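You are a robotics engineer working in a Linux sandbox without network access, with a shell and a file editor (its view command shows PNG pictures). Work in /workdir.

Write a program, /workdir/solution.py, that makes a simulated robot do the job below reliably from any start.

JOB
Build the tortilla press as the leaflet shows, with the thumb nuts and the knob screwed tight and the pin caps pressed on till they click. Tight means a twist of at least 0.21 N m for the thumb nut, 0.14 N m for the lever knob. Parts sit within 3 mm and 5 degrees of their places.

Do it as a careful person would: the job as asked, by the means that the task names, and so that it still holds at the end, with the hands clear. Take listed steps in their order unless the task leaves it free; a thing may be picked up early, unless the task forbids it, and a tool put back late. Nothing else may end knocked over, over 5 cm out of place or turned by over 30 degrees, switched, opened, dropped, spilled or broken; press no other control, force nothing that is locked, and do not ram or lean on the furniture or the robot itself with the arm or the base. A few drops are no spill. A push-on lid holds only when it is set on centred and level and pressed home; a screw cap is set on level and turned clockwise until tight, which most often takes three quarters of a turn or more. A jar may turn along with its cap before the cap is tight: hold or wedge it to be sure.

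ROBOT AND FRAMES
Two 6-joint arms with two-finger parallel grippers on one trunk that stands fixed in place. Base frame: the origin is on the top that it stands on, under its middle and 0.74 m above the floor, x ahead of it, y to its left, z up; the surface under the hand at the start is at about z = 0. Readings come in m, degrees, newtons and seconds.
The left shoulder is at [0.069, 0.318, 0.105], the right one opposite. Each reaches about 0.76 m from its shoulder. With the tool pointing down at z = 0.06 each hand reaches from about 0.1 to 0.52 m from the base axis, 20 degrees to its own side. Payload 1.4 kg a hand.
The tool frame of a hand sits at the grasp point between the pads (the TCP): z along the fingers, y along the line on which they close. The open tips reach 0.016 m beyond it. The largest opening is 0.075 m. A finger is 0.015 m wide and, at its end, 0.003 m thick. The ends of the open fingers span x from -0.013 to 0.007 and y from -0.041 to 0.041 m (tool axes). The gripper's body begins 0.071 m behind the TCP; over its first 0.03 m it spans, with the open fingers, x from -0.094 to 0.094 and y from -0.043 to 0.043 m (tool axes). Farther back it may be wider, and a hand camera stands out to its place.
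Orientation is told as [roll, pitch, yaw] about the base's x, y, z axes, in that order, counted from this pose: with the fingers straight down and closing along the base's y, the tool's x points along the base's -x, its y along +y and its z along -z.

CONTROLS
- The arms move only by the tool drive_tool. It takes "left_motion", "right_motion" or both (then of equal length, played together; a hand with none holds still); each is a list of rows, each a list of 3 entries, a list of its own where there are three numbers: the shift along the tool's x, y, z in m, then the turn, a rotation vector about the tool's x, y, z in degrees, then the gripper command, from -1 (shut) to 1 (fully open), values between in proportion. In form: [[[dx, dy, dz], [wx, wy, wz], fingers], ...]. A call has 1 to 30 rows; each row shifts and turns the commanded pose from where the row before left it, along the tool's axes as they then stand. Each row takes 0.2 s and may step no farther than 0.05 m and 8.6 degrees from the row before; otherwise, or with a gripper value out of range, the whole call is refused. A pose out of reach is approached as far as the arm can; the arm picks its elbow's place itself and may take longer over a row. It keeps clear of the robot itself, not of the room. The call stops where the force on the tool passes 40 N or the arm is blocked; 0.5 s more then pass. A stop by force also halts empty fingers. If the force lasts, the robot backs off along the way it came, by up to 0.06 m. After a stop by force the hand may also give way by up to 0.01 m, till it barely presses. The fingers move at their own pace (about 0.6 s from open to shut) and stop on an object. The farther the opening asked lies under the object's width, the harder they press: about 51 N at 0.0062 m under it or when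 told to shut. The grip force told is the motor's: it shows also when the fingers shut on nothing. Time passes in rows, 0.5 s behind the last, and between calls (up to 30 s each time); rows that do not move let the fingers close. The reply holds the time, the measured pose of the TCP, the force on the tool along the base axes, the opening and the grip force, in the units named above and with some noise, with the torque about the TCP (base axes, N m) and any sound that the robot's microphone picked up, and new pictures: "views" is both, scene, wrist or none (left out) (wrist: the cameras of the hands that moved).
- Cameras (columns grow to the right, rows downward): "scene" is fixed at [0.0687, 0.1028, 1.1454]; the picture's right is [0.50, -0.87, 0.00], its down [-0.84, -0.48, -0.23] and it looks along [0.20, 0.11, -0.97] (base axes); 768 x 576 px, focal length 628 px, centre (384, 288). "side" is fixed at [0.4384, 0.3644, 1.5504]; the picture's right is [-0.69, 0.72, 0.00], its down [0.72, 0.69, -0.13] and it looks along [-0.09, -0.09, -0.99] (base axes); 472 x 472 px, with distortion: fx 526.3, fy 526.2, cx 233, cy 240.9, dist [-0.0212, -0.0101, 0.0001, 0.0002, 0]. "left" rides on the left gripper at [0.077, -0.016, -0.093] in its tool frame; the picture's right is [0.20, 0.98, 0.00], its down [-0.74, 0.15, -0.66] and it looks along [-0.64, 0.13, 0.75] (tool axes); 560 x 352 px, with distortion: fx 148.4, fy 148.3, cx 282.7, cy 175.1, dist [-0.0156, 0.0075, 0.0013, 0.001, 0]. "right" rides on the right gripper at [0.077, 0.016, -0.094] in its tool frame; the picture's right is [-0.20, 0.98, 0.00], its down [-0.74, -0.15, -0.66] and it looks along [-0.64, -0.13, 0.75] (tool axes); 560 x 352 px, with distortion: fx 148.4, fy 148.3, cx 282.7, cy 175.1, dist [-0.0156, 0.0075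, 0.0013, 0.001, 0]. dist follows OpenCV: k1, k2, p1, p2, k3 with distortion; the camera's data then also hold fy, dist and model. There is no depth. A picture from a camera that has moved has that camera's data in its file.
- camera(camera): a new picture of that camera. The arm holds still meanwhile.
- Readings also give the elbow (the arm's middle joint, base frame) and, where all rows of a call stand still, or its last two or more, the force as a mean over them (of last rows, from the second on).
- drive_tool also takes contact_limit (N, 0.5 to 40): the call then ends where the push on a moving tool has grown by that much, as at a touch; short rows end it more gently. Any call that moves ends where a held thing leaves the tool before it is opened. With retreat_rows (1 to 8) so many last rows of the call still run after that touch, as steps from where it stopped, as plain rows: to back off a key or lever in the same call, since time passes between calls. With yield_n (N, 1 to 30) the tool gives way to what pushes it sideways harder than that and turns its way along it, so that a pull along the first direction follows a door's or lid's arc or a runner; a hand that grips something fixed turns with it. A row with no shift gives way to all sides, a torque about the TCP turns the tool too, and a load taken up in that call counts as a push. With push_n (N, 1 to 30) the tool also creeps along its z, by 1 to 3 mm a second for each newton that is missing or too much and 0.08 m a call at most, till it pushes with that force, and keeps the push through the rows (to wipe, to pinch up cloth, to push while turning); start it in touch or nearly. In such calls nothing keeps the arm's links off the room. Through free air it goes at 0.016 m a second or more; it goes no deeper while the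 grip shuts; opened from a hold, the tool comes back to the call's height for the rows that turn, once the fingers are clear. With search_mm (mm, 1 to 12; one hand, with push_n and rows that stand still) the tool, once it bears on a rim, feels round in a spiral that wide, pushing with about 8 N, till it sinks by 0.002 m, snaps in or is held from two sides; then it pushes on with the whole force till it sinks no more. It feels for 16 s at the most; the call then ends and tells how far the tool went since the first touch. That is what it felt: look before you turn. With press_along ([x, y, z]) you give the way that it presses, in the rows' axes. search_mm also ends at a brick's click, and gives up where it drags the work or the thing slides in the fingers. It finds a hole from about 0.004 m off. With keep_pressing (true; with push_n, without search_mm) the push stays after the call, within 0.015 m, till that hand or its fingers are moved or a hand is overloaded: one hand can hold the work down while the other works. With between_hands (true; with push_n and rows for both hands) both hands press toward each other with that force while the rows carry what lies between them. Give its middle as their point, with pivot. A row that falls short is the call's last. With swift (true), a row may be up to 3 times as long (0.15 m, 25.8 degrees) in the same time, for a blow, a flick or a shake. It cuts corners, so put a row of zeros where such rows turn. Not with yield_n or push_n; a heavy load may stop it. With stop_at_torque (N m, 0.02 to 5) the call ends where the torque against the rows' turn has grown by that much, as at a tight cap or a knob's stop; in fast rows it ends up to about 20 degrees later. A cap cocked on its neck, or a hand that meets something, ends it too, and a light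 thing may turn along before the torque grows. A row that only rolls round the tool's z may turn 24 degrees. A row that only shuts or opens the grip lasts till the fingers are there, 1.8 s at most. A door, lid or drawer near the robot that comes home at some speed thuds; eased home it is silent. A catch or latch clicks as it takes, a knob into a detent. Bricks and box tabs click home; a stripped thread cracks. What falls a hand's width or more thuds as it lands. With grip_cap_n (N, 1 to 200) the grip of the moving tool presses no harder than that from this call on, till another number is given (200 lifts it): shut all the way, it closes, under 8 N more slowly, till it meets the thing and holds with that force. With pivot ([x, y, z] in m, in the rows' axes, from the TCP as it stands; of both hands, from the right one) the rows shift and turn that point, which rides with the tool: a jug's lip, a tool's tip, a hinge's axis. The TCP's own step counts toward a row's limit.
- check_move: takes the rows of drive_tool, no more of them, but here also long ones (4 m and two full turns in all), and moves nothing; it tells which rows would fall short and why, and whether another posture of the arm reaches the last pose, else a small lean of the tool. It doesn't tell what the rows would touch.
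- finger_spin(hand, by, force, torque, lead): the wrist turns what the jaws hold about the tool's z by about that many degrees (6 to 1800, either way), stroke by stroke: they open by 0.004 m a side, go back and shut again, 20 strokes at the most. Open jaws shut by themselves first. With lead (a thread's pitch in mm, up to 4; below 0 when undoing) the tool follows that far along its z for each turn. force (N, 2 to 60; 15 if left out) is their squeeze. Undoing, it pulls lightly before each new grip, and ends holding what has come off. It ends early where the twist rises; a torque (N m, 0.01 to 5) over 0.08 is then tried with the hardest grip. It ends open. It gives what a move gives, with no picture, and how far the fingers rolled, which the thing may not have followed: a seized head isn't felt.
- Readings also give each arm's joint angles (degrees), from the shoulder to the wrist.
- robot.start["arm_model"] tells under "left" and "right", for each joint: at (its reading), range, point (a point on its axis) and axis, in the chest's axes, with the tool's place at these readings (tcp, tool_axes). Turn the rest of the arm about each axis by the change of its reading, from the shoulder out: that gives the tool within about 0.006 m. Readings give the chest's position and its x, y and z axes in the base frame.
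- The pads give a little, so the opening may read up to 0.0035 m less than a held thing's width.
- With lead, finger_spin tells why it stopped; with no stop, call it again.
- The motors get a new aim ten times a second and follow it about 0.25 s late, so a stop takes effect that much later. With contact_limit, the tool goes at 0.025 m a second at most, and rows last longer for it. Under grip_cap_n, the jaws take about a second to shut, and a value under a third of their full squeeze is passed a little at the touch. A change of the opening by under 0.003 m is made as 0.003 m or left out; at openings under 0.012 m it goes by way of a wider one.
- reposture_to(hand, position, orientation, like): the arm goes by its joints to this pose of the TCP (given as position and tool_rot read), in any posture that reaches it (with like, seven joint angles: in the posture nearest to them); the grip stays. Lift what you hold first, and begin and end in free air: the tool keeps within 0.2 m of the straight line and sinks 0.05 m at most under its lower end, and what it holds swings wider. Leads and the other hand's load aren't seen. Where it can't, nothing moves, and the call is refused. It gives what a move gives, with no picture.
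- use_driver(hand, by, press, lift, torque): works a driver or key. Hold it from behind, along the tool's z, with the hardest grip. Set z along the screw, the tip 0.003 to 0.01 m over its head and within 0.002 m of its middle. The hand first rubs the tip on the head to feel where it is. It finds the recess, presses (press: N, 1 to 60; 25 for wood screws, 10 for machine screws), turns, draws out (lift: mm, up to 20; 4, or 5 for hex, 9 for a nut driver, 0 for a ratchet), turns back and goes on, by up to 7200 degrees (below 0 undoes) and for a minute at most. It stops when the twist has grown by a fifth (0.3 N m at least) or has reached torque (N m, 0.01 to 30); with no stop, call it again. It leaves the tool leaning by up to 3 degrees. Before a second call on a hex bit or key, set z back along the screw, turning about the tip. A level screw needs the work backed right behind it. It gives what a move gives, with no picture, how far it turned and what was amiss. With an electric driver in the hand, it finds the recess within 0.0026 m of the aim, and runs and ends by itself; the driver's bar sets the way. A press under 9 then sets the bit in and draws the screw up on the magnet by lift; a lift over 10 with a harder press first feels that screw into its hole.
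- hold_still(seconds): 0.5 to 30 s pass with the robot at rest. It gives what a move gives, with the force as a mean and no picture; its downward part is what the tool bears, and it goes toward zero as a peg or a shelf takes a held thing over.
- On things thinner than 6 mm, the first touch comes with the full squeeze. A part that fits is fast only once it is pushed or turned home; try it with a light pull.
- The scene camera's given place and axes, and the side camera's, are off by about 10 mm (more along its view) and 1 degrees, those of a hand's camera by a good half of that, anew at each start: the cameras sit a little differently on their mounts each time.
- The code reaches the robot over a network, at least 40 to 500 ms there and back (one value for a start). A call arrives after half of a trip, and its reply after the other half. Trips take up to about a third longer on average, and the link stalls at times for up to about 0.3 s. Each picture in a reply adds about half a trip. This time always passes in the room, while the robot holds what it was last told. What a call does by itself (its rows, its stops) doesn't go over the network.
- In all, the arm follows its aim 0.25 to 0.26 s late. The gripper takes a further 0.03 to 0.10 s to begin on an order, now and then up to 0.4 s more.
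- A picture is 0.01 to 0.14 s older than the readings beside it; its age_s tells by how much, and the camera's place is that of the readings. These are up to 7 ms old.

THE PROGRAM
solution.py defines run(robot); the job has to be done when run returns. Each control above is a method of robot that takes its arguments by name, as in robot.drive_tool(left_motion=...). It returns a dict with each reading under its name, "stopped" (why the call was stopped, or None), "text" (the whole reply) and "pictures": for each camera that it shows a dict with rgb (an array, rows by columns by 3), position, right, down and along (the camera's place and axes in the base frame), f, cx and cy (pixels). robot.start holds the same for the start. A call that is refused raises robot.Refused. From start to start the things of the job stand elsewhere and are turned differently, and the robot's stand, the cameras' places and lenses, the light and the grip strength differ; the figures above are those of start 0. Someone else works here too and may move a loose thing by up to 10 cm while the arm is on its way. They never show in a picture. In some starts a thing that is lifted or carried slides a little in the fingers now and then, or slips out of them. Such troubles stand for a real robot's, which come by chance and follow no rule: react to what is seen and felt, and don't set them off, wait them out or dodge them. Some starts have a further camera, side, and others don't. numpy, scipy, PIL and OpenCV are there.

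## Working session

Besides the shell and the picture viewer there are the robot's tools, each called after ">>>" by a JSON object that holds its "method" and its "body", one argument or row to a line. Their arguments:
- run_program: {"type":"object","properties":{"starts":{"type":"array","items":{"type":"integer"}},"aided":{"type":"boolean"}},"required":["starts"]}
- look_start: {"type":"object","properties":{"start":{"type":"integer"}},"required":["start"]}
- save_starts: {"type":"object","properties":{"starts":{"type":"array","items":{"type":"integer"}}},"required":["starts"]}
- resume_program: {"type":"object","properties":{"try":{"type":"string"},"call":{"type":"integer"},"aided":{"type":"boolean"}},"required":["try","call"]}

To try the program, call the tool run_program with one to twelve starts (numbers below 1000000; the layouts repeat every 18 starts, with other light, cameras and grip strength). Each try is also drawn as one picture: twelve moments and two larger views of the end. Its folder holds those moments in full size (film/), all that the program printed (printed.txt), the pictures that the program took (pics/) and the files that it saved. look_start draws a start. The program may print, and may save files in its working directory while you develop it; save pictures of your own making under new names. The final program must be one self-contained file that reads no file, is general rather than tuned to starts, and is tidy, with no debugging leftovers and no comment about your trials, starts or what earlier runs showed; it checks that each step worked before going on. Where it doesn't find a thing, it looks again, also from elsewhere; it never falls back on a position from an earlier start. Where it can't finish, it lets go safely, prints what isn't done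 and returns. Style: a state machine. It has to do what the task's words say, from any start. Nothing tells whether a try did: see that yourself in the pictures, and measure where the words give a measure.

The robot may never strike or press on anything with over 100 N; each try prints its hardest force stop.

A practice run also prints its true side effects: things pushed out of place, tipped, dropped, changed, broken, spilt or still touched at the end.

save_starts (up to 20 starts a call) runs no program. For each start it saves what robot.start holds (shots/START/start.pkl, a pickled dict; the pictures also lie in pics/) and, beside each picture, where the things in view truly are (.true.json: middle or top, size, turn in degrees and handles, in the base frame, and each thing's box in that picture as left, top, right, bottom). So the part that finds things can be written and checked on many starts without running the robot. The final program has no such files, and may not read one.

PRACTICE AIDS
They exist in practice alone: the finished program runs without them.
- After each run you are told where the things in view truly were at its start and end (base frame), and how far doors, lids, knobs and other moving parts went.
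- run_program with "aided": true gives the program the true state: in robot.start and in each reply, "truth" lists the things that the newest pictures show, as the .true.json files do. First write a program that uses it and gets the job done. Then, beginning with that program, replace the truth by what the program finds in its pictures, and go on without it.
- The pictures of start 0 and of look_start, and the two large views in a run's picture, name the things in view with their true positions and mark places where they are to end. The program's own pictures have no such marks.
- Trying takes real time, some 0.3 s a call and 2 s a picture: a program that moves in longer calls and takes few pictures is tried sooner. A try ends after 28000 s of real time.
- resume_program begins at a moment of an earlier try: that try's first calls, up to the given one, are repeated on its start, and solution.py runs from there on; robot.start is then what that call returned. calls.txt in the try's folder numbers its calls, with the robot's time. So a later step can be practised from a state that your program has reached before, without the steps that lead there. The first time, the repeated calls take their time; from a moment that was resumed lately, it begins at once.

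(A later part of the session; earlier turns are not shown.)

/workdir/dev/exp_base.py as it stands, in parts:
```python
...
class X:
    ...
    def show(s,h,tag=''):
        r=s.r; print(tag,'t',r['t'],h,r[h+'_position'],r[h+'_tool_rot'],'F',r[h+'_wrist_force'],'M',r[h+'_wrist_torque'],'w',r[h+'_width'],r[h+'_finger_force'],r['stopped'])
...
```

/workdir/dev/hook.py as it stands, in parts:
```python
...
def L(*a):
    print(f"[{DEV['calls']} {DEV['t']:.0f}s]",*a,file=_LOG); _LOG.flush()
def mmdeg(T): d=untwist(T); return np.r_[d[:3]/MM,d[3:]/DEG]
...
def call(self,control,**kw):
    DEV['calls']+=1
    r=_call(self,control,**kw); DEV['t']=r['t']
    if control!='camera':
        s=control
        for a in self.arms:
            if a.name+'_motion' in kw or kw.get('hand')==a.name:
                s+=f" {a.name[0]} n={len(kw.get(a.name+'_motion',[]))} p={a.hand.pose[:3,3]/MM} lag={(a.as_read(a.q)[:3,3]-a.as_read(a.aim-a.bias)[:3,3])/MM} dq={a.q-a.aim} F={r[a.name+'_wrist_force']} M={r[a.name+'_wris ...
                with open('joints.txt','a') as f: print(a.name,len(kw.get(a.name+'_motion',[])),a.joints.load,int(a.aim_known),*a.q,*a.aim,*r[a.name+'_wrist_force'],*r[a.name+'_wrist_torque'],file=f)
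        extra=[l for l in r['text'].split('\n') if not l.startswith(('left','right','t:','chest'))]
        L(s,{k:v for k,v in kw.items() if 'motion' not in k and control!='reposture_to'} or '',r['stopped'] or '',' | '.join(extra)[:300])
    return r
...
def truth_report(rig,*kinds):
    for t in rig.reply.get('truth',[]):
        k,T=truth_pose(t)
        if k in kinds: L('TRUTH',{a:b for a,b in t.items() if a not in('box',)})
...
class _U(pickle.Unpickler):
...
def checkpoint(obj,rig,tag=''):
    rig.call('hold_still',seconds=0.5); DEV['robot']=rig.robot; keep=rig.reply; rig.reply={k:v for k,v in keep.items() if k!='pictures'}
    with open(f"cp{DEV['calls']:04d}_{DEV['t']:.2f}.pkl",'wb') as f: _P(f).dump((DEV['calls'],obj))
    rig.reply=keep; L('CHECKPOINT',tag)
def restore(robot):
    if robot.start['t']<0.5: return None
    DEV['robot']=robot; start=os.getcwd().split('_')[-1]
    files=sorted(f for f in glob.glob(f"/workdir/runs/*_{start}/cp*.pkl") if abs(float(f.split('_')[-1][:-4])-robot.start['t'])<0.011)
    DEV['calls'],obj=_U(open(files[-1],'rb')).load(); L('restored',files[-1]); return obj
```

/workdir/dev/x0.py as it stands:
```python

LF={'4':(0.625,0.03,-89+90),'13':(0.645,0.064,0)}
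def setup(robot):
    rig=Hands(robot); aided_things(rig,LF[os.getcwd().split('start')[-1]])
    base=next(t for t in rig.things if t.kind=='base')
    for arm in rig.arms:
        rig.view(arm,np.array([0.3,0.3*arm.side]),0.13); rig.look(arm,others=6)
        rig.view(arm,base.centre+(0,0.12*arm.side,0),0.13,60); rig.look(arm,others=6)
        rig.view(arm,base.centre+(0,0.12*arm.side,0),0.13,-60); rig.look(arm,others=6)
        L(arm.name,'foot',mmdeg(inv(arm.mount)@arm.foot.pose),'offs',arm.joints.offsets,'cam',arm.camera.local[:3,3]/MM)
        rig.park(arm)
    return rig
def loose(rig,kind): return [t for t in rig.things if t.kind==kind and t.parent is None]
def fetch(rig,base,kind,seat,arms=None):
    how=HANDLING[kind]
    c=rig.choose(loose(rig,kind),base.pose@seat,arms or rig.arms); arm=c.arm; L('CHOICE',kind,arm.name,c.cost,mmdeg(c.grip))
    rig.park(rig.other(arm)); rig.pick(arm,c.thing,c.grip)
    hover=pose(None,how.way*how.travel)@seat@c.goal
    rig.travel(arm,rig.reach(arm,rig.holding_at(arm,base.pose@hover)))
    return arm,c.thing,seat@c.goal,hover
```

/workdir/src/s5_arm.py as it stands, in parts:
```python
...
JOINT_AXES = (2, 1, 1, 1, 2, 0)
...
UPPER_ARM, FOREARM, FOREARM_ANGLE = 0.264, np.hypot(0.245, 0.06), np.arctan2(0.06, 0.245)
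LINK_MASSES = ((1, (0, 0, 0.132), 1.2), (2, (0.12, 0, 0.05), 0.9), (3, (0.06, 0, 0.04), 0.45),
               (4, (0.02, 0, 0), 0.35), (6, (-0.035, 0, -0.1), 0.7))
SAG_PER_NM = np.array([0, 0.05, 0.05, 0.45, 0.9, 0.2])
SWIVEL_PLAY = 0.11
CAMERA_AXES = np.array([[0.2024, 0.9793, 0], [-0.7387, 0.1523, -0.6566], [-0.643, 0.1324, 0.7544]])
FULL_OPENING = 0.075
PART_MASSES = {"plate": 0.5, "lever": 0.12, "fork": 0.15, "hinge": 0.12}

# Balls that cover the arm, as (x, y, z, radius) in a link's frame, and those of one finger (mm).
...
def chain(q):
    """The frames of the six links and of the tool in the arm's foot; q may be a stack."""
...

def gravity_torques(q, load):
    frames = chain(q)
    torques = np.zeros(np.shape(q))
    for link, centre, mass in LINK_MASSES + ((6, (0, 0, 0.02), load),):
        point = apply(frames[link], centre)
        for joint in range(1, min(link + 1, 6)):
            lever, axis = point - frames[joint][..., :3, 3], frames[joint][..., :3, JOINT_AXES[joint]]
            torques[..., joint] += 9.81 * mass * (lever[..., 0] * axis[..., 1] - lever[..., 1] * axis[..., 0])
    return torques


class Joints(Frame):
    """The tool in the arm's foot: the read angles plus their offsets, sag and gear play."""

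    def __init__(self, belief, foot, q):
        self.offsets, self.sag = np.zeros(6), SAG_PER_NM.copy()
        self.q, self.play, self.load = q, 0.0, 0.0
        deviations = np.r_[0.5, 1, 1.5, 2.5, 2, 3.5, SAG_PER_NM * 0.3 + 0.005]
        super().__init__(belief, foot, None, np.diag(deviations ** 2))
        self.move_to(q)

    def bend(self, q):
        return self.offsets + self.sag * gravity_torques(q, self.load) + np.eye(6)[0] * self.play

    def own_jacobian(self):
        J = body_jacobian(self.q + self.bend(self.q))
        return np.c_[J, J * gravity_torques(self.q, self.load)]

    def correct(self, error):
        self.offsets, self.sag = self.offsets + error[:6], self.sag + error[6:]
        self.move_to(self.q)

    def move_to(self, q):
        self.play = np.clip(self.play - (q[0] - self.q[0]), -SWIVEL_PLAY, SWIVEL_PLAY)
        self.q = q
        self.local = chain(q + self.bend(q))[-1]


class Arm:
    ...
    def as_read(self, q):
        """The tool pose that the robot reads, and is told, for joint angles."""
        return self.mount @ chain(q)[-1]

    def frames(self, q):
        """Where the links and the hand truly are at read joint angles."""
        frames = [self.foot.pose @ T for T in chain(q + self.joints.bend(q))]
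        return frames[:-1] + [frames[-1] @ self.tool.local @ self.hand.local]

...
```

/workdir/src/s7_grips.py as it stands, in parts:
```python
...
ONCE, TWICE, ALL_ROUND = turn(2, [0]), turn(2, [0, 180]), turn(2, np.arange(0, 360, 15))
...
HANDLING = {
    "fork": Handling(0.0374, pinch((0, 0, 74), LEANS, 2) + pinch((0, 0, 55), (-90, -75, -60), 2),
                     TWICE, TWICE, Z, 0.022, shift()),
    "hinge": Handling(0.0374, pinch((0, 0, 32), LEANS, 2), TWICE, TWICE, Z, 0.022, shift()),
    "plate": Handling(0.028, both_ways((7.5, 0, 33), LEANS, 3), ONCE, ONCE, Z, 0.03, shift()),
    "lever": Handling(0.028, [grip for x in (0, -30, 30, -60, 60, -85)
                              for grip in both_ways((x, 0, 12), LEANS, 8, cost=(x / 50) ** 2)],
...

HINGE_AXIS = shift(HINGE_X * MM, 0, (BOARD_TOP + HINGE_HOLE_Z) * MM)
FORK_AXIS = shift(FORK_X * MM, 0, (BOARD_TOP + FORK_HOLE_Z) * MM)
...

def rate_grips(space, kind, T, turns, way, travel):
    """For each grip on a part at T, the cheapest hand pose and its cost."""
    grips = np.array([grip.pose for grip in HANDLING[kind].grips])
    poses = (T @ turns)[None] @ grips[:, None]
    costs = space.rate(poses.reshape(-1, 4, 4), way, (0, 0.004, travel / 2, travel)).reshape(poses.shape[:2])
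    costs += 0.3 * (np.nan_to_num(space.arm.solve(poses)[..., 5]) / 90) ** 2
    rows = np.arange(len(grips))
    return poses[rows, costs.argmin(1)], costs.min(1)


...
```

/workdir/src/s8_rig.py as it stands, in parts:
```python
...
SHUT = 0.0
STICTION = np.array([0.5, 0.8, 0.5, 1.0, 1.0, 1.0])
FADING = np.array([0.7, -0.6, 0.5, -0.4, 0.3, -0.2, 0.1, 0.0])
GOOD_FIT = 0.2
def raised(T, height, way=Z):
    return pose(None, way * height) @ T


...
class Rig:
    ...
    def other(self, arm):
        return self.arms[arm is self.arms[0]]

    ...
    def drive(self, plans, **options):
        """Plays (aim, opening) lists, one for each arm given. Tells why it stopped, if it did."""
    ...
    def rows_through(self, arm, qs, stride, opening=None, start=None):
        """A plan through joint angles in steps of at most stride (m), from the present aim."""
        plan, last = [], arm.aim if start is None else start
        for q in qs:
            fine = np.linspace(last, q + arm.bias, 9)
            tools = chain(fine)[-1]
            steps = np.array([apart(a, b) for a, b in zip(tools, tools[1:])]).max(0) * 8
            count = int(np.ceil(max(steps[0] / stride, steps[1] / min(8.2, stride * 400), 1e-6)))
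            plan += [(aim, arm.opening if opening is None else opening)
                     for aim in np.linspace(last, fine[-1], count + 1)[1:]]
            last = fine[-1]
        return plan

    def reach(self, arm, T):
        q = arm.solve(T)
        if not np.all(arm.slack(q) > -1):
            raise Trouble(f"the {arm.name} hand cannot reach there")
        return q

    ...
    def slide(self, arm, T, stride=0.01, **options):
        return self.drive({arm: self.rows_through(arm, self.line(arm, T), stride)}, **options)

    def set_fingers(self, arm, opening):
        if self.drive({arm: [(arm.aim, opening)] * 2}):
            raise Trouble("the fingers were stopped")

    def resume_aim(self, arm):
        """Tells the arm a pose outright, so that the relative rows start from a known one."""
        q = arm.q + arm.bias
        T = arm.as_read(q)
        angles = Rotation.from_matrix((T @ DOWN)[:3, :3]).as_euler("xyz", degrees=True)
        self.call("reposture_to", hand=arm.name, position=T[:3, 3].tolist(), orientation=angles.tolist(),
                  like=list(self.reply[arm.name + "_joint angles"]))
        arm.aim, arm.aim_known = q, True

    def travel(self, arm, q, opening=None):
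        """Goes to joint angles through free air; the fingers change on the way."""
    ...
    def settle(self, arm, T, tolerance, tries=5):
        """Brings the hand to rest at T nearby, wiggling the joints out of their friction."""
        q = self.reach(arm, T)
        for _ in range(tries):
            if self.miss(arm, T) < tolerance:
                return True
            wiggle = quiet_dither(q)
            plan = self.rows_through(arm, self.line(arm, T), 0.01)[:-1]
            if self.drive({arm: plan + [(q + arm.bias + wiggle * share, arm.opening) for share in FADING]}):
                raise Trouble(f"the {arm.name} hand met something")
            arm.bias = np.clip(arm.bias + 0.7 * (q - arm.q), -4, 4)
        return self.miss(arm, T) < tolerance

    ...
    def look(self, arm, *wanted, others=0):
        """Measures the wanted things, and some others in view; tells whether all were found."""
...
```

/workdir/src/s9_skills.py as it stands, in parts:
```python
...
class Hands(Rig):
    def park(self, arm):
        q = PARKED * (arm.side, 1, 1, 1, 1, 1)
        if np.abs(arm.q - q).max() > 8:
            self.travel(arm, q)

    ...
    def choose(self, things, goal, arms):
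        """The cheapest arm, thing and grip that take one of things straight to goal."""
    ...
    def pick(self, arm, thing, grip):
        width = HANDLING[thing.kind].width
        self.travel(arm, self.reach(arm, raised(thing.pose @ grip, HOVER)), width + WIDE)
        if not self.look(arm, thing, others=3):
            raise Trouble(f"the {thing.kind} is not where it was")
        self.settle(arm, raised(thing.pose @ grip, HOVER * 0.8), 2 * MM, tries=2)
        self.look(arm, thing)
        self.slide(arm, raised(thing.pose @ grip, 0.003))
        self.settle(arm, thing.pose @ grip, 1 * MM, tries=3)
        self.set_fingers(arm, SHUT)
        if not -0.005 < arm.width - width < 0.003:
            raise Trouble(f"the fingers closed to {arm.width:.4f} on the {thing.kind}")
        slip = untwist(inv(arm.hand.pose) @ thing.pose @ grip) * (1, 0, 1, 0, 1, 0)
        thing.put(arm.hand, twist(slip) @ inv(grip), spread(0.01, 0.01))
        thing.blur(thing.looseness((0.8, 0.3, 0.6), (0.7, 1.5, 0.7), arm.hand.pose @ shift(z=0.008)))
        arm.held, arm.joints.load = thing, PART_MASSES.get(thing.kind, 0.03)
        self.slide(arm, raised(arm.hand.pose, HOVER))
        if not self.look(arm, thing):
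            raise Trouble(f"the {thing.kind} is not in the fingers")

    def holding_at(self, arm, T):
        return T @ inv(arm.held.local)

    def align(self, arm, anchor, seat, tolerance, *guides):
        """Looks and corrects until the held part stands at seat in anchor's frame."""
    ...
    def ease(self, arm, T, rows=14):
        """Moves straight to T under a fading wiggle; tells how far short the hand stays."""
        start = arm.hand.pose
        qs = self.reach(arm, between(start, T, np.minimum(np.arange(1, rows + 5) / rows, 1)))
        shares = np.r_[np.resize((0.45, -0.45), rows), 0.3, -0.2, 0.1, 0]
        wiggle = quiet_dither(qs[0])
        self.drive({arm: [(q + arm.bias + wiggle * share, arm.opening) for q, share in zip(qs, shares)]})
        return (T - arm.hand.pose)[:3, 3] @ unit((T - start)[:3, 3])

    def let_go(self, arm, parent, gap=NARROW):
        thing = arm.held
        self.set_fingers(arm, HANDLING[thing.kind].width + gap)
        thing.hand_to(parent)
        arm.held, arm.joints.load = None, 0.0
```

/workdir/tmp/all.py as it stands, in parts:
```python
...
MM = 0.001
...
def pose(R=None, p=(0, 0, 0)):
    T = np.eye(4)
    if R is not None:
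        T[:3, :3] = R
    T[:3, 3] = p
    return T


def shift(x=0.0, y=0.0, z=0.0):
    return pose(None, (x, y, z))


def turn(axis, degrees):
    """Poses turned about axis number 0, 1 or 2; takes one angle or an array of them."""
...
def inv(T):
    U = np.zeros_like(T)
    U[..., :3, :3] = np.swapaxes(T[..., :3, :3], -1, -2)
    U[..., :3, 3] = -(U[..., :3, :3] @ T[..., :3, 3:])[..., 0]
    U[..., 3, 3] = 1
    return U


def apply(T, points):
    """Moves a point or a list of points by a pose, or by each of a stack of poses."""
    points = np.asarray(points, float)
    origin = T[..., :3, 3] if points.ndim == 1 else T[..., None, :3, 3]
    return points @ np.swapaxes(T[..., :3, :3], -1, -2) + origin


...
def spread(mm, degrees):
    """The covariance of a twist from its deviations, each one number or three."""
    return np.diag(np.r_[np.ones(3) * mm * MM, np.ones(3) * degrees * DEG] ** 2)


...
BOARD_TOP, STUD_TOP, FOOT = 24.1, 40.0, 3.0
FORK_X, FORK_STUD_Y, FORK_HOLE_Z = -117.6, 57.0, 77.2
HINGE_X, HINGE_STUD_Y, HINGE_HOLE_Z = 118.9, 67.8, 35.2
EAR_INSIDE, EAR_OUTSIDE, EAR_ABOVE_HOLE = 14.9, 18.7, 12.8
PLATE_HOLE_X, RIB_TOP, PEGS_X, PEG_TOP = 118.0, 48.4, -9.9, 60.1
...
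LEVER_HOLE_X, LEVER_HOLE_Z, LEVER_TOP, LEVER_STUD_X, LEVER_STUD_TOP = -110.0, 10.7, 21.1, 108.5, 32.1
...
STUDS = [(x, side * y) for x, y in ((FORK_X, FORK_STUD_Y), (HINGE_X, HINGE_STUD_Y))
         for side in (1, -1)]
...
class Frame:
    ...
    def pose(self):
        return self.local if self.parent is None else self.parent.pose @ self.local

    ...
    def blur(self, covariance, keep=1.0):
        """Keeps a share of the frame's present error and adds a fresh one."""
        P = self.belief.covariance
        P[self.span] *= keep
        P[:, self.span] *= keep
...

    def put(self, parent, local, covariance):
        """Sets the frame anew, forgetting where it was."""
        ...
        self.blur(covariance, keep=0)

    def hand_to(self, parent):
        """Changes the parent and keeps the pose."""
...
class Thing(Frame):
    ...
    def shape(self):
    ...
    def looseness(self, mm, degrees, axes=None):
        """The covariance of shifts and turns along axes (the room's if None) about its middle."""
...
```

```bash
cd /workdir/src; python - <<'E'
s=open('s5_arm.py').read()
a=s.index('def gravity_torques'); b=s.index('class Joints')
s=s[:a]+'''def joint_torques(q, forces):
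    """The joints' torques under forces, each a link's number, a point in it and a vector."""
    frames = chain(q)
    torques = np.zeros(np.shape(q))
    for link, centre, force in forces:
        point = apply(frames[link], centre)
        for joint in range(min(link + 1, 6)):
            (x, y, z), axis = (point - frames[joint][..., :3, 3]).T, frames[joint][..., :3, JOINT_AXES[joint]].T
            torques[..., joint] += (axis[0] * (y * force[2] - z * force[1]) + axis[1] * (z * force[0] - x * force[2])
                                    + axis[2] * (x * force[1] - y * force[0])).T
    return torques


'''+s[b:]
s=s.replace('''LINK_MASSES = ((1, (0, 0, 0.132), 1.2), (2, (0.12, 0, 0.05), 0.9), (3, (0.06, 0, 0.04), 0.45),
               (4, (0.02, 0, 0), 0.35), (6, (-0.035, 0, -0.1), 0.7))
''','''GRAVITY = -9.81 * Z
LINK_WEIGHTS = [(1, (0, 0, 0.132), 1.2 * GRAVITY), (2, (0.12, 0, 0.05), 0.9 * GRAVITY),
                (3, (0.06, 0, 0.04), 0.45 * GRAVITY), (4, (0.02, 0, 0), 0.35 * GRAVITY),
                (6, (-0.035, 0, -0.1), 0.7 * GRAVITY)]
NM_PER_DEGREE = np.array([1.4, 1.4, 1.4, 0.175, 0.175, 0.175])
''')
s=s.replace('''PART_MASSES = {"plate": 0.5, "lever": 0.12, "fork": 0.15, "hinge": 0.12}
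''','')
s=s.replace("self.q, self.play, self.load = q, 0.0, 0.0","self.q, self.play, self.load = q, 0.0, []")
s=s.replace("gravity_torques(q, self.load)","joint_torques(q, LINK_WEIGHTS + self.load)").replace("gravity_torques(self.q, self.load)","joint_torques(self.q, LINK_WEIGHTS + self.load)")
s=s.replace('''    def frames(self, q):''','''    def command(self, q, push=None):
        """The aim that brings the soft joints to q under their load, pushing with a force if told."""
        aim = q + self.bias - joint_torques(q, self.joints.load) / NM_PER_DEGREE
        if push is not None:
            aim += joint_torques(q, [(6, PINCH, push)]) * (1 / NM_PER_DEGREE + self.joints.sag)
        return aim

    def frames(self, q):''')
s=s.replace("FULL_OPENING = 0.075","FULL_OPENING = 0.075\nPINCH = np.array([0, 0, 0.01])")
open('s5_arm.py','w').write(s)

s=open('s8_rig.py').read()
s=s.replace('''STICTION = np.array([0.5, 0.8, 0.5, 1.0, 1.0, 1.0])
FADING = np.array([0.7, -0.6, 0.5, -0.4, 0.3, -0.2, 0.1, 0.0])''','''STICTION = np.array([0.7, 1.3, 0.9, 1.5, 1.5, 1.5])
FADING = np.linspace(1, 0, 14) * np.resize((1, -1), 14)''')
s=s.replace("fine = np.linspace(last, q + arm.bias, 9)","fine = np.linspace(last, arm.command(q), 9)")
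s=s.replace("        q = arm.q + arm.bias\n        T = arm.as_read(q)","        q = arm.command(arm.q)\n        T = arm.as_read(q)")
s=s.replace("[(q + arm.bias + wiggle * share, arm.opening) for share in FADING]","[(arm.command(q) + wiggle * share, arm.opening) for share in FADING]")
s=s.replace("arm.bias + 0.7 * (q - arm.q)","arm.bias + 0.8 * (q - arm.q)")
open('s8_rig.py','w').write(s)

s=open('s7_grips.py').read()
a=s.index('HINGE_AXIS ='); b=s.index('def rate_grips')
s=s[:a]+'''MASSES = {"plate": 0.53, "fork": 0.32, "hinge": 0.27, "lever": 0.12, "nut": 0.055, "pin": 0.05,
          "pad": 0.04, "knob": 0.03, "cap": 0.01}
CENTRES_OF_MASS = {"plate": (0.0075, 0, 0.015), "fork": (0, 0, 0.026), "hinge": (0, 0, 0.01)}


def at(x=0, y=0, z=0):
    return shift(x * MM, y * MM, z * MM)


# The leaflet's steps: each part with its place on a part that is already there.
Step = namedtuple("Step", "name kind anchor seat")
LEAFLET = [
    Step("lever bracket", "fork", "base", at(FORK_X, 0, BOARD_TOP)),
    Step("hinge bracket", "hinge", "base", at(HINGE_X, 0, BOARD_TOP)),
    *(Step(f"thumb nut {n}", "nut", "base", at(x, y, BOARD_TOP + FOOT)) for n, (x, y) in enumerate(STUDS, 1)),
    Step("plate", "plate", "hinge bracket", at(-PLATE_HOLE_X)),
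    Step("hinge pin", "pin", "hinge bracket", at(0, EAR_OUTSIDE, HINGE_HOLE_Z)),
    Step("hinge cap", "cap", "hinge bracket", at(0, -EAR_OUTSIDE, HINGE_HOLE_Z)),
    Step("wear pad", "pad", "plate", at(PEGS_X, 0, RIB_TOP)),
    Step("lever", "lever", "lever bracket", at(-LEVER_HOLE_X, 0, FORK_HOLE_Z - LEVER_HOLE_Z)),
    Step("lever pin", "pin", "lever bracket", at(0, EAR_OUTSIDE, FORK_HOLE_Z)),
    Step("lever cap", "cap", "lever bracket", at(0, -EAR_OUTSIDE, FORK_HOLE_Z)),
    Step("knob", "knob", "lever", at(LEVER_STUD_X, 0, LEVER_TOP)),
]


'''+s[b:]
s=s.replace("ONCE, ONCE, Z, 0.03, shift()),\n    \"lever\"","ONCE, ONCE, Z, 0.038, shift()),\n    \"lever\"")
open('s7_grips.py','w').write(s)

s=open('s9_skills.py').read()
s=s.replace("        arm.held, arm.joints.load = thing, PART_MASSES.get(thing.kind, 0.03)\n",'''        centre = apply(thing.local, CENTRES_OF_MASS.get(thing.kind, thing.shape.middle))
        arm.held, arm.joints.load = thing, [(6, centre, MASSES[thing.kind] * GRAVITY)]
''')
s=s.replace('''        shares = np.r_[np.resize((0.45, -0.45), rows), 0.3, -0.2, 0.1, 0]''','''        shares = np.r_[np.resize((0.45, -0.45), rows), 0.35, -0.25, 0.12, 0]''')
s=s.replace("[(q + arm.bias + wiggle * share, arm.opening) for q, share","[(arm.command(q) + wiggle * share, arm.opening) for q, share")
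s=s.replace('''        thing = arm.held
        self.set_fingers(arm, HANDLING[thing.kind].width + gap)
        thing.hand_to(parent)
        arm.held, arm.joints.load = None, 0.0
''','''        thing = arm.held
        thing.hand_to(parent)
        arm.held, arm.joints.load = None, []
        aim = arm.command(arm.q)
        self.drive({arm: self.rows_through(arm, [arm.q], 0.01) + [(aim, SHUT)]
                    + [(aim, HANDLING[thing.kind].width + gap)] * 2})
''')
open('s9_skills.py','w').write(s)
s=open('../dev/hook.py').read()
s=s.replace("a.as_read(a.aim-a.bias)","a.as_read(a.aim-(a.command(a.q)-a.q))").replace("a.joints.load,int","-sum(f[2][2] for f in a.joints.load)/9.81,int")
s=s.replace("DEV['calls'],obj=_U(open(files[-1],'rb')).load();","DEV['calls'],obj=_U(open(files[-1],'rb')).load(); [setattr(a.joints,'load',[]) for a in obj.arms if not isinstance(a.joints.load,list)];")
open('../dev/hook.py','w').write(s)
E
cd ../dev; python - <<'E'
s=open('x0.py').read()
s=s[:s.index('def fetch')]+'''def fitted(rig):
    if not hasattr(rig,'fitted'):
        rig.fitted={n:t for t in rig.things for n,k in (('base','base'),('lever bracket','fork'),('hinge bracket','hinge')) if t.kind==k}
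        for s in LEAFLET[:2]:
            t=rig.fitted[s.name]
            if t.parent is not None and t.local[0,0]<0: t.put(t.parent,t.local@turn(2,180),spread((0.4,0.4,0.2),(0.1,0.1,0.3)))
    return rig.fitted
STEP={s.name:s for s in LEAFLET}
def fetch(rig,name,arms=None,park=True):
    step=STEP[name]; how=HANDLING[step.kind]; anchor=fitted(rig)[step.anchor]; seat=step.seat
    c=rig.choose(loose(rig,step.kind),anchor.pose@seat,arms or rig.arms); arm=c.arm; L('CHOICE',name,arm.name,c.cost,mmdeg(c.grip),mmdeg(c.goal))
    if park: rig.park(rig.other(arm))
    rig.pick(arm,c.thing,c.grip)
    hover=pose(None,how.way*how.travel)@seat@c.goal
    rig.travel(arm,rig.reach(arm,rig.holding_at(arm,anchor.pose@hover)))
    fitted(rig)[name]=c.thing
    return arm,c.thing,anchor,seat@c.goal,hover
def set_down(rig,name,over=0.002):
    arm,thing,anchor,seat,hover=fetch(rig,name); base=fitted(rig)['base']; how=HANDLING[thing.kind]
    rig.align(arm,anchor,hover,0.7*MM,*([base] if anchor is not base else []))
    checkpoint(rig,rig,name+' hover')
    L('SHORT',rig.ease(arm,rig.holding_at(arm,anchor.pose@pose(None,-how.way*over)@seat),int(how.travel/0.002)+3)/MM-over/MM)
    rig.look(arm,thing,anchor); L('IN PLACE',mmdeg(inv(anchor.pose@seat)@thing.pose)); truth_report(rig,thing.kind)
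    return arm,thing,anchor,seat
def leave(rig,arm,thing,anchor,seat):
    base=fitted(rig)['base']; rig.let_go(arm,base); thing.blur(thing.looseness(0.7,0.5))
    rig.slide(arm,raised(arm.hand.pose,0.03)); rig.look(arm,thing,anchor,base); L('LEFT',mmdeg(inv(anchor.pose@seat)@thing.pose)); truth_report(rig,thing.kind,'base')
'''
open('x0.py','w').write(s)
E
cat > x6.py <<'E'
def run(robot):
    rig=restore(robot); base=fitted(rig)['base']; arm=rig.arms[0]
    nut=next(t for t in rig.things if t.kind=='nut' and t.parent is base); nut.put(base,shift(z=0.003)@LEAFLET[4].seat,spread(0.5,0.2))
    arm.aim=arm.q; arm.bias[:]=0; rig.arms[1].bias[:]=0
    rig.drive({arm:[(arm.aim,0.04)]*2},grip_cap_n=200); rig.slide(arm,raised(arm.hand.pose,0.04))
    leave(rig,*set_down(rig,'plate')); checkpoint(rig,rig,'plate')
    set_down(rig,'hinge pin'); checkpoint(rig,rig,'pin in')
E
./build.sh x0.py x6.py; cat > show.sh <<'E'
#!/bin/bash
# show.sh [run prefix] [grep -v pattern] [tail n]
d=$(ls -d /workdir/runs/${1:-0}* | tail -1); echo $d
grep -v "picture\|hold_still\|TRUTH.*'foot_top_z': \[0.0, 0.0[0-3]\|${2:-zzzz}" $d/log.txt | sed "s/'size': [^]]*], //; s/ sd \[.*//; s/ M=[^]]*]//; s/  */ /g" | cut -c1-${4:-190} | tail -${3:-50}
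E
chmod +x show.sh
```

```text
1615 solution.py
```

>>> {"method": "resume_program", "body": {
  "try": "016_start13",
  "call": 159,
  "aided": true
}}

```text
start 13: the program crashed; ended at 365 s after 15 calls; force stops 0; side effects: press plate is still touched; picture: runs/019_start13/film.png
truly, at the start (base frame, m): press base middle [0.311, 0.042, 0.021], turned -84.0 degrees; hinge bracket middle [0.194, 0.382, 0.025], turned -180.0 degrees; lever bracket middle [0.233, -0.162, 0.046], turned -6.0 degrees; pressing plate middle [0.459, 0.417, 0.031], turned -88.0 degrees; pivot pin middle [0.376, 0.227, 0.011], turned 50.0 degrees; wear pad middle [0.299, -0.251, 0.009], turned 5.0 degrees; press lever middle [0.261, -0.462, 0.017], turned 143.0 degrees; pivot pin middle [0.433, 0.244, 0.011], turned 50.0 degrees; thumb nut middle [0.205, 0.195, 0.008], turned 153.0 degrees; thumb nut middle [0.509, 0.155, 0.008], turned 55.0 degrees; thumb nut middle [0.118, -0.195, 0.008], turned -166.0 degrees; thumb nut middle [0.407, -0.22, 0.008], turned -107.0 degrees; pin cap middle [0.261, -0.109, 0.011], turned -24.0 degrees; pin cap middle [0.374, -0.132, 0.011], turned -42.0 degrees; lever knob middle [0.474, -0.286, 0.017], turned 180.0 degrees; pin rest middle [0.408, 0.225, 0.007], turned -73.0 degrees
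truly, at the end (base frame, m): press base middle [0.311, 0.042, 0.021], turned -84.0 degrees; hinge bracket middle [0.43, 0.053, 0.051], turned 96.0 degrees; lever bracket middle [0.194, 0.03, 0.072], turned -84.0 degrees; pressing plate middle [0.332, 0.044, 0.097], turned -84.0 degrees; pivot pin middle [0.376, 0.227, 0.011], turned 50.0 degrees; wear pad middle [0.299, -0.251, 0.009], turned 5.0 degrees; press lever middle [0.261, -0.462, 0.017], turned 143.0 degrees; pivot pin middle [0.433, 0.244, 0.011], turned 50.0 degrees; thumb nut middle [0.421, 0.122, 0.037], turned 69.0 degrees; thumb nut middle [0.509, 0.155, 0.008], turned 55.0 degrees; thumb nut middle [0.118, -0.195, 0.008], turned -166.0 degrees; thumb nut middle [0.407, -0.22, 0.008], turned -107.0 degrees; pin cap middle [0.261, -0.109, 0.011], turned -24.0 degrees; pin cap middle [0.374, -0.132, 0.011], turned -42.0 degrees; lever knob middle [0.474, -0.286, 0.017], turned 180.0 degrees; pin rest middle [0.408, 0.225, 0.007], turned -73.0 degrees
Traceback (most recent call last):
  File "solution.py", line 1614, in run
    leave(rig,*set_down(rig,'plate')); checkpoint(rig,rig,'plate')
               ~~~~~~~~^^^^^^^^^^^^^
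  File "solution.py", line 1601, in set_down
    rig.align(arm,anchor,hover,0.7*MM,*([base] if anchor is not base else []))
    ~~~~~~~~~^^^^^^^^^^^^^^^^^^^^^^^^^^^^^^^^^^^^^^^^^^^^^^^^^^^^^^^^^^^^^^^^^
  File "solution.py", line 1458, in align
    raise Trouble(f"the {arm.held.kind} or its place is out of sight")
<run_path>.Trouble: the plate or its place is out of sight
```

```bash
/workdir/dev/show.sh 0 "see base\|see nut\|see rest" 75
```

```text
/workdir/runs/019_start13
[159 0s] restored /workdir/runs/016_start13/cp0159_335.20.pkl
[160 336s] drive_tool l n=2 p=[418.33 118.18 48.06] lag=[-0.1 0.3 -0. ] dq=[ 0.02 -0.01 0.02 -0. 0. 0.22] F=[-0.9, 0.7, -1.0] w=39.6/0.1 {'grip_cap_n': 200} 
[161 338s] drive_tool l n=6 p=[418.28 118.45 84.28] lag=[ 0.22 0.76 -3.79] dq=[ 0.06 0.15 0.62 -0.68 0.06 0.56] F=[-0.4, 0.9, -0.8] w=39.6/0.1 
[161 338s] CHOICE plate left 0.07445559804917062 [ 7.5 0. 36. 0. 180. 0. ] [ 0. -0. 0. -0. 0. -0.]
[162 339s] reposture_to l n=0 p=[418.83 118.35 83.98] lag=[ 0.72 0.56 -4.09] dq=[ 0.04 0.14 0.68 -0.87 0.1 0.54] F=[1.7, -0.7, -0.5] w=39.6/0.0 
[163 343s] drive_tool l n=13 p=[445.22 416.41 74.42] lag=[-0.43 -0.91 3.38] dq=[-0.08 -0.49 0.02 0.21 -0.07 -0. ] F=[-5.7, -1.7, -0.8] w=42.7/0.1 
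[164 343s] see plate OK 0.55/630 d [-0.18 -2.08 -0.86 -0.1 0.09 -0.01]
[164 343s] see pin OK 0.35/154 d [ 1.09 0.41 -0.09 -0.01 -0.03 0.2 ]
[165 347s] drive_tool l n=14 p=[445.73 417.39 64.59] lag=[0.2 0.69 0.56] dq=[ 0.08 0.03 -0.19 0.09 0.01 0.06] F=[1.6, 0.7, -0.1] w=42.7/0.1 
[166 347s] see plate OK 0.55/641 d [-0.19 -0.73 0.1 0.01 0.04 0.01]
[167 349s] drive_tool l n=4 p=[443.9 417.06 39.75] lag=[-1.51 0.57 0.72] dq=[ 0.19 -0.11 -0.06 0.32 -0.01 0.23] F=[0.8, 1.0, 1.1] w=42.7/0.1 
[168 353s] drive_tool l n=14 p=[444.85 416.83 35.43] lag=[-0.41 -0.56 -0.65] dq=[ 0.04 0.03 -0. 0.03 -0.05 -0.08] F=[-1.5, -1.2, -0.2] w=42.7/0.1 
[169 356s] drive_tool l n=14 p=[445.56 417.24 36.52] lag=[0.29 0.04 0.45] dq=[ 0.04 0.1 -0.25 0.21 -0.13 0.25] F=[0.5, -0.4, -0.8] w=42.7/0.1 
[170 357s] drive_tool l n=2 p=[445.67 417.2 36.52] lag=[0.16 0.01 0.09] dq=[ 0.05 0.13 -0.3 0.23 -0.13 0.15] F=[3.2, 0.4, 1.4] w=27.8/57.4 
[171 360s] drive_tool l n=7 p=[445.6 417.18 68.17] lag=[-0.09 0.07 -3.31] dq=[ 0.02 1.71 1.01 -1.56 -0.38 0.17] F=[-2.1, -1.2, -5.3] w=27.8/57.9 
[172 360s] see plate OK 0.52/724 d [-0.16 0.28 0.25 0.08 0.02 0.2 ]
[173 364s] drive_tool l n=18 p=[319.47 42.9 101.89] lag=[-0.39 0.48 3.48] dq=[-0.03 0.69 0.73 -0.68 1.08 0.15] F=[2.1, -0.7, -2.7] w=27.8/58.2 
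[174 364s] see plate OK 0.49/723 d [ 0.04 0.05 0.03 -0.01 0.02 -0.03]
[174 364s] see hinge NO None d [0. 0. 0. 0. 0. 0.]
```

```bash
cd /workdir; wc -l src/* dev/*.py; ls runs | tail -30
```

```text
   125 src/s1_math.py
   270 src/s2_shapes.py
   193 src/s3_vision.py
   116 src/s4_belief.py
   203 src/s5_arm.py
   160 src/s6_space.py
    87 src/s7_grips.py
   223 src/s8_rig.py
   104 src/s9_skills.py
     9 dev/crop.py
    33 dev/e1.py
    27 dev/e2.py
    19 dev/e2b.py
     8 dev/e3.py
    69 dev/e4.py
    70 dev/e4b.py
    20 dev/e5.py
    17 dev/e6.py
    33 dev/exp_base.py
    58 dev/fit.py
   111 dev/geo.py
    81 dev/hook.py
    47 dev/kin.py
    13 dev/lib.py
    47 dev/lib0.py
    56 dev/parts_p.py
    22 dev/plan0.py
    52 dev/t_ba.py
    45 dev/t_ba_f.py
    19 dev/t_cam.py
    19 dev/t_close.py
    17 dev/t_crop.py
    22 dev/t_feas.py
    14 dev/t_fing.py
    11 dev/t_k1.py
    42 dev/t_k2.py
    16 dev/t_kin0.py
    24 dev/t_lf.py
    12 dev/t_m.py
    11 dev/t_m2.py
    18 dev/t_map.py
    13 dev/t_ov.py
     7 dev/t_ov2.py
    21 dev/t_v.py
     7 dev/t_x.py
     6 dev/truth.py
    16 dev/viz.py
    40 dev/x0.py
    35 dev/x1.py
    20 dev/x2.py
    20 dev/x3.py
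    12 dev/x4.py
    19 dev/x5.py
     7 dev/x6.py
  2766 total
002_start4
003_start4
004_start4
005_start4
006_start4
007_start13
007_start4
008_start13
008_start4
009_start13
009_start4
009_start7
010_start13
011_start13
011_start4
012_start13
013_start13
014_start13
015_start13
016_start13
017_start13
018_start13
019_start13
```

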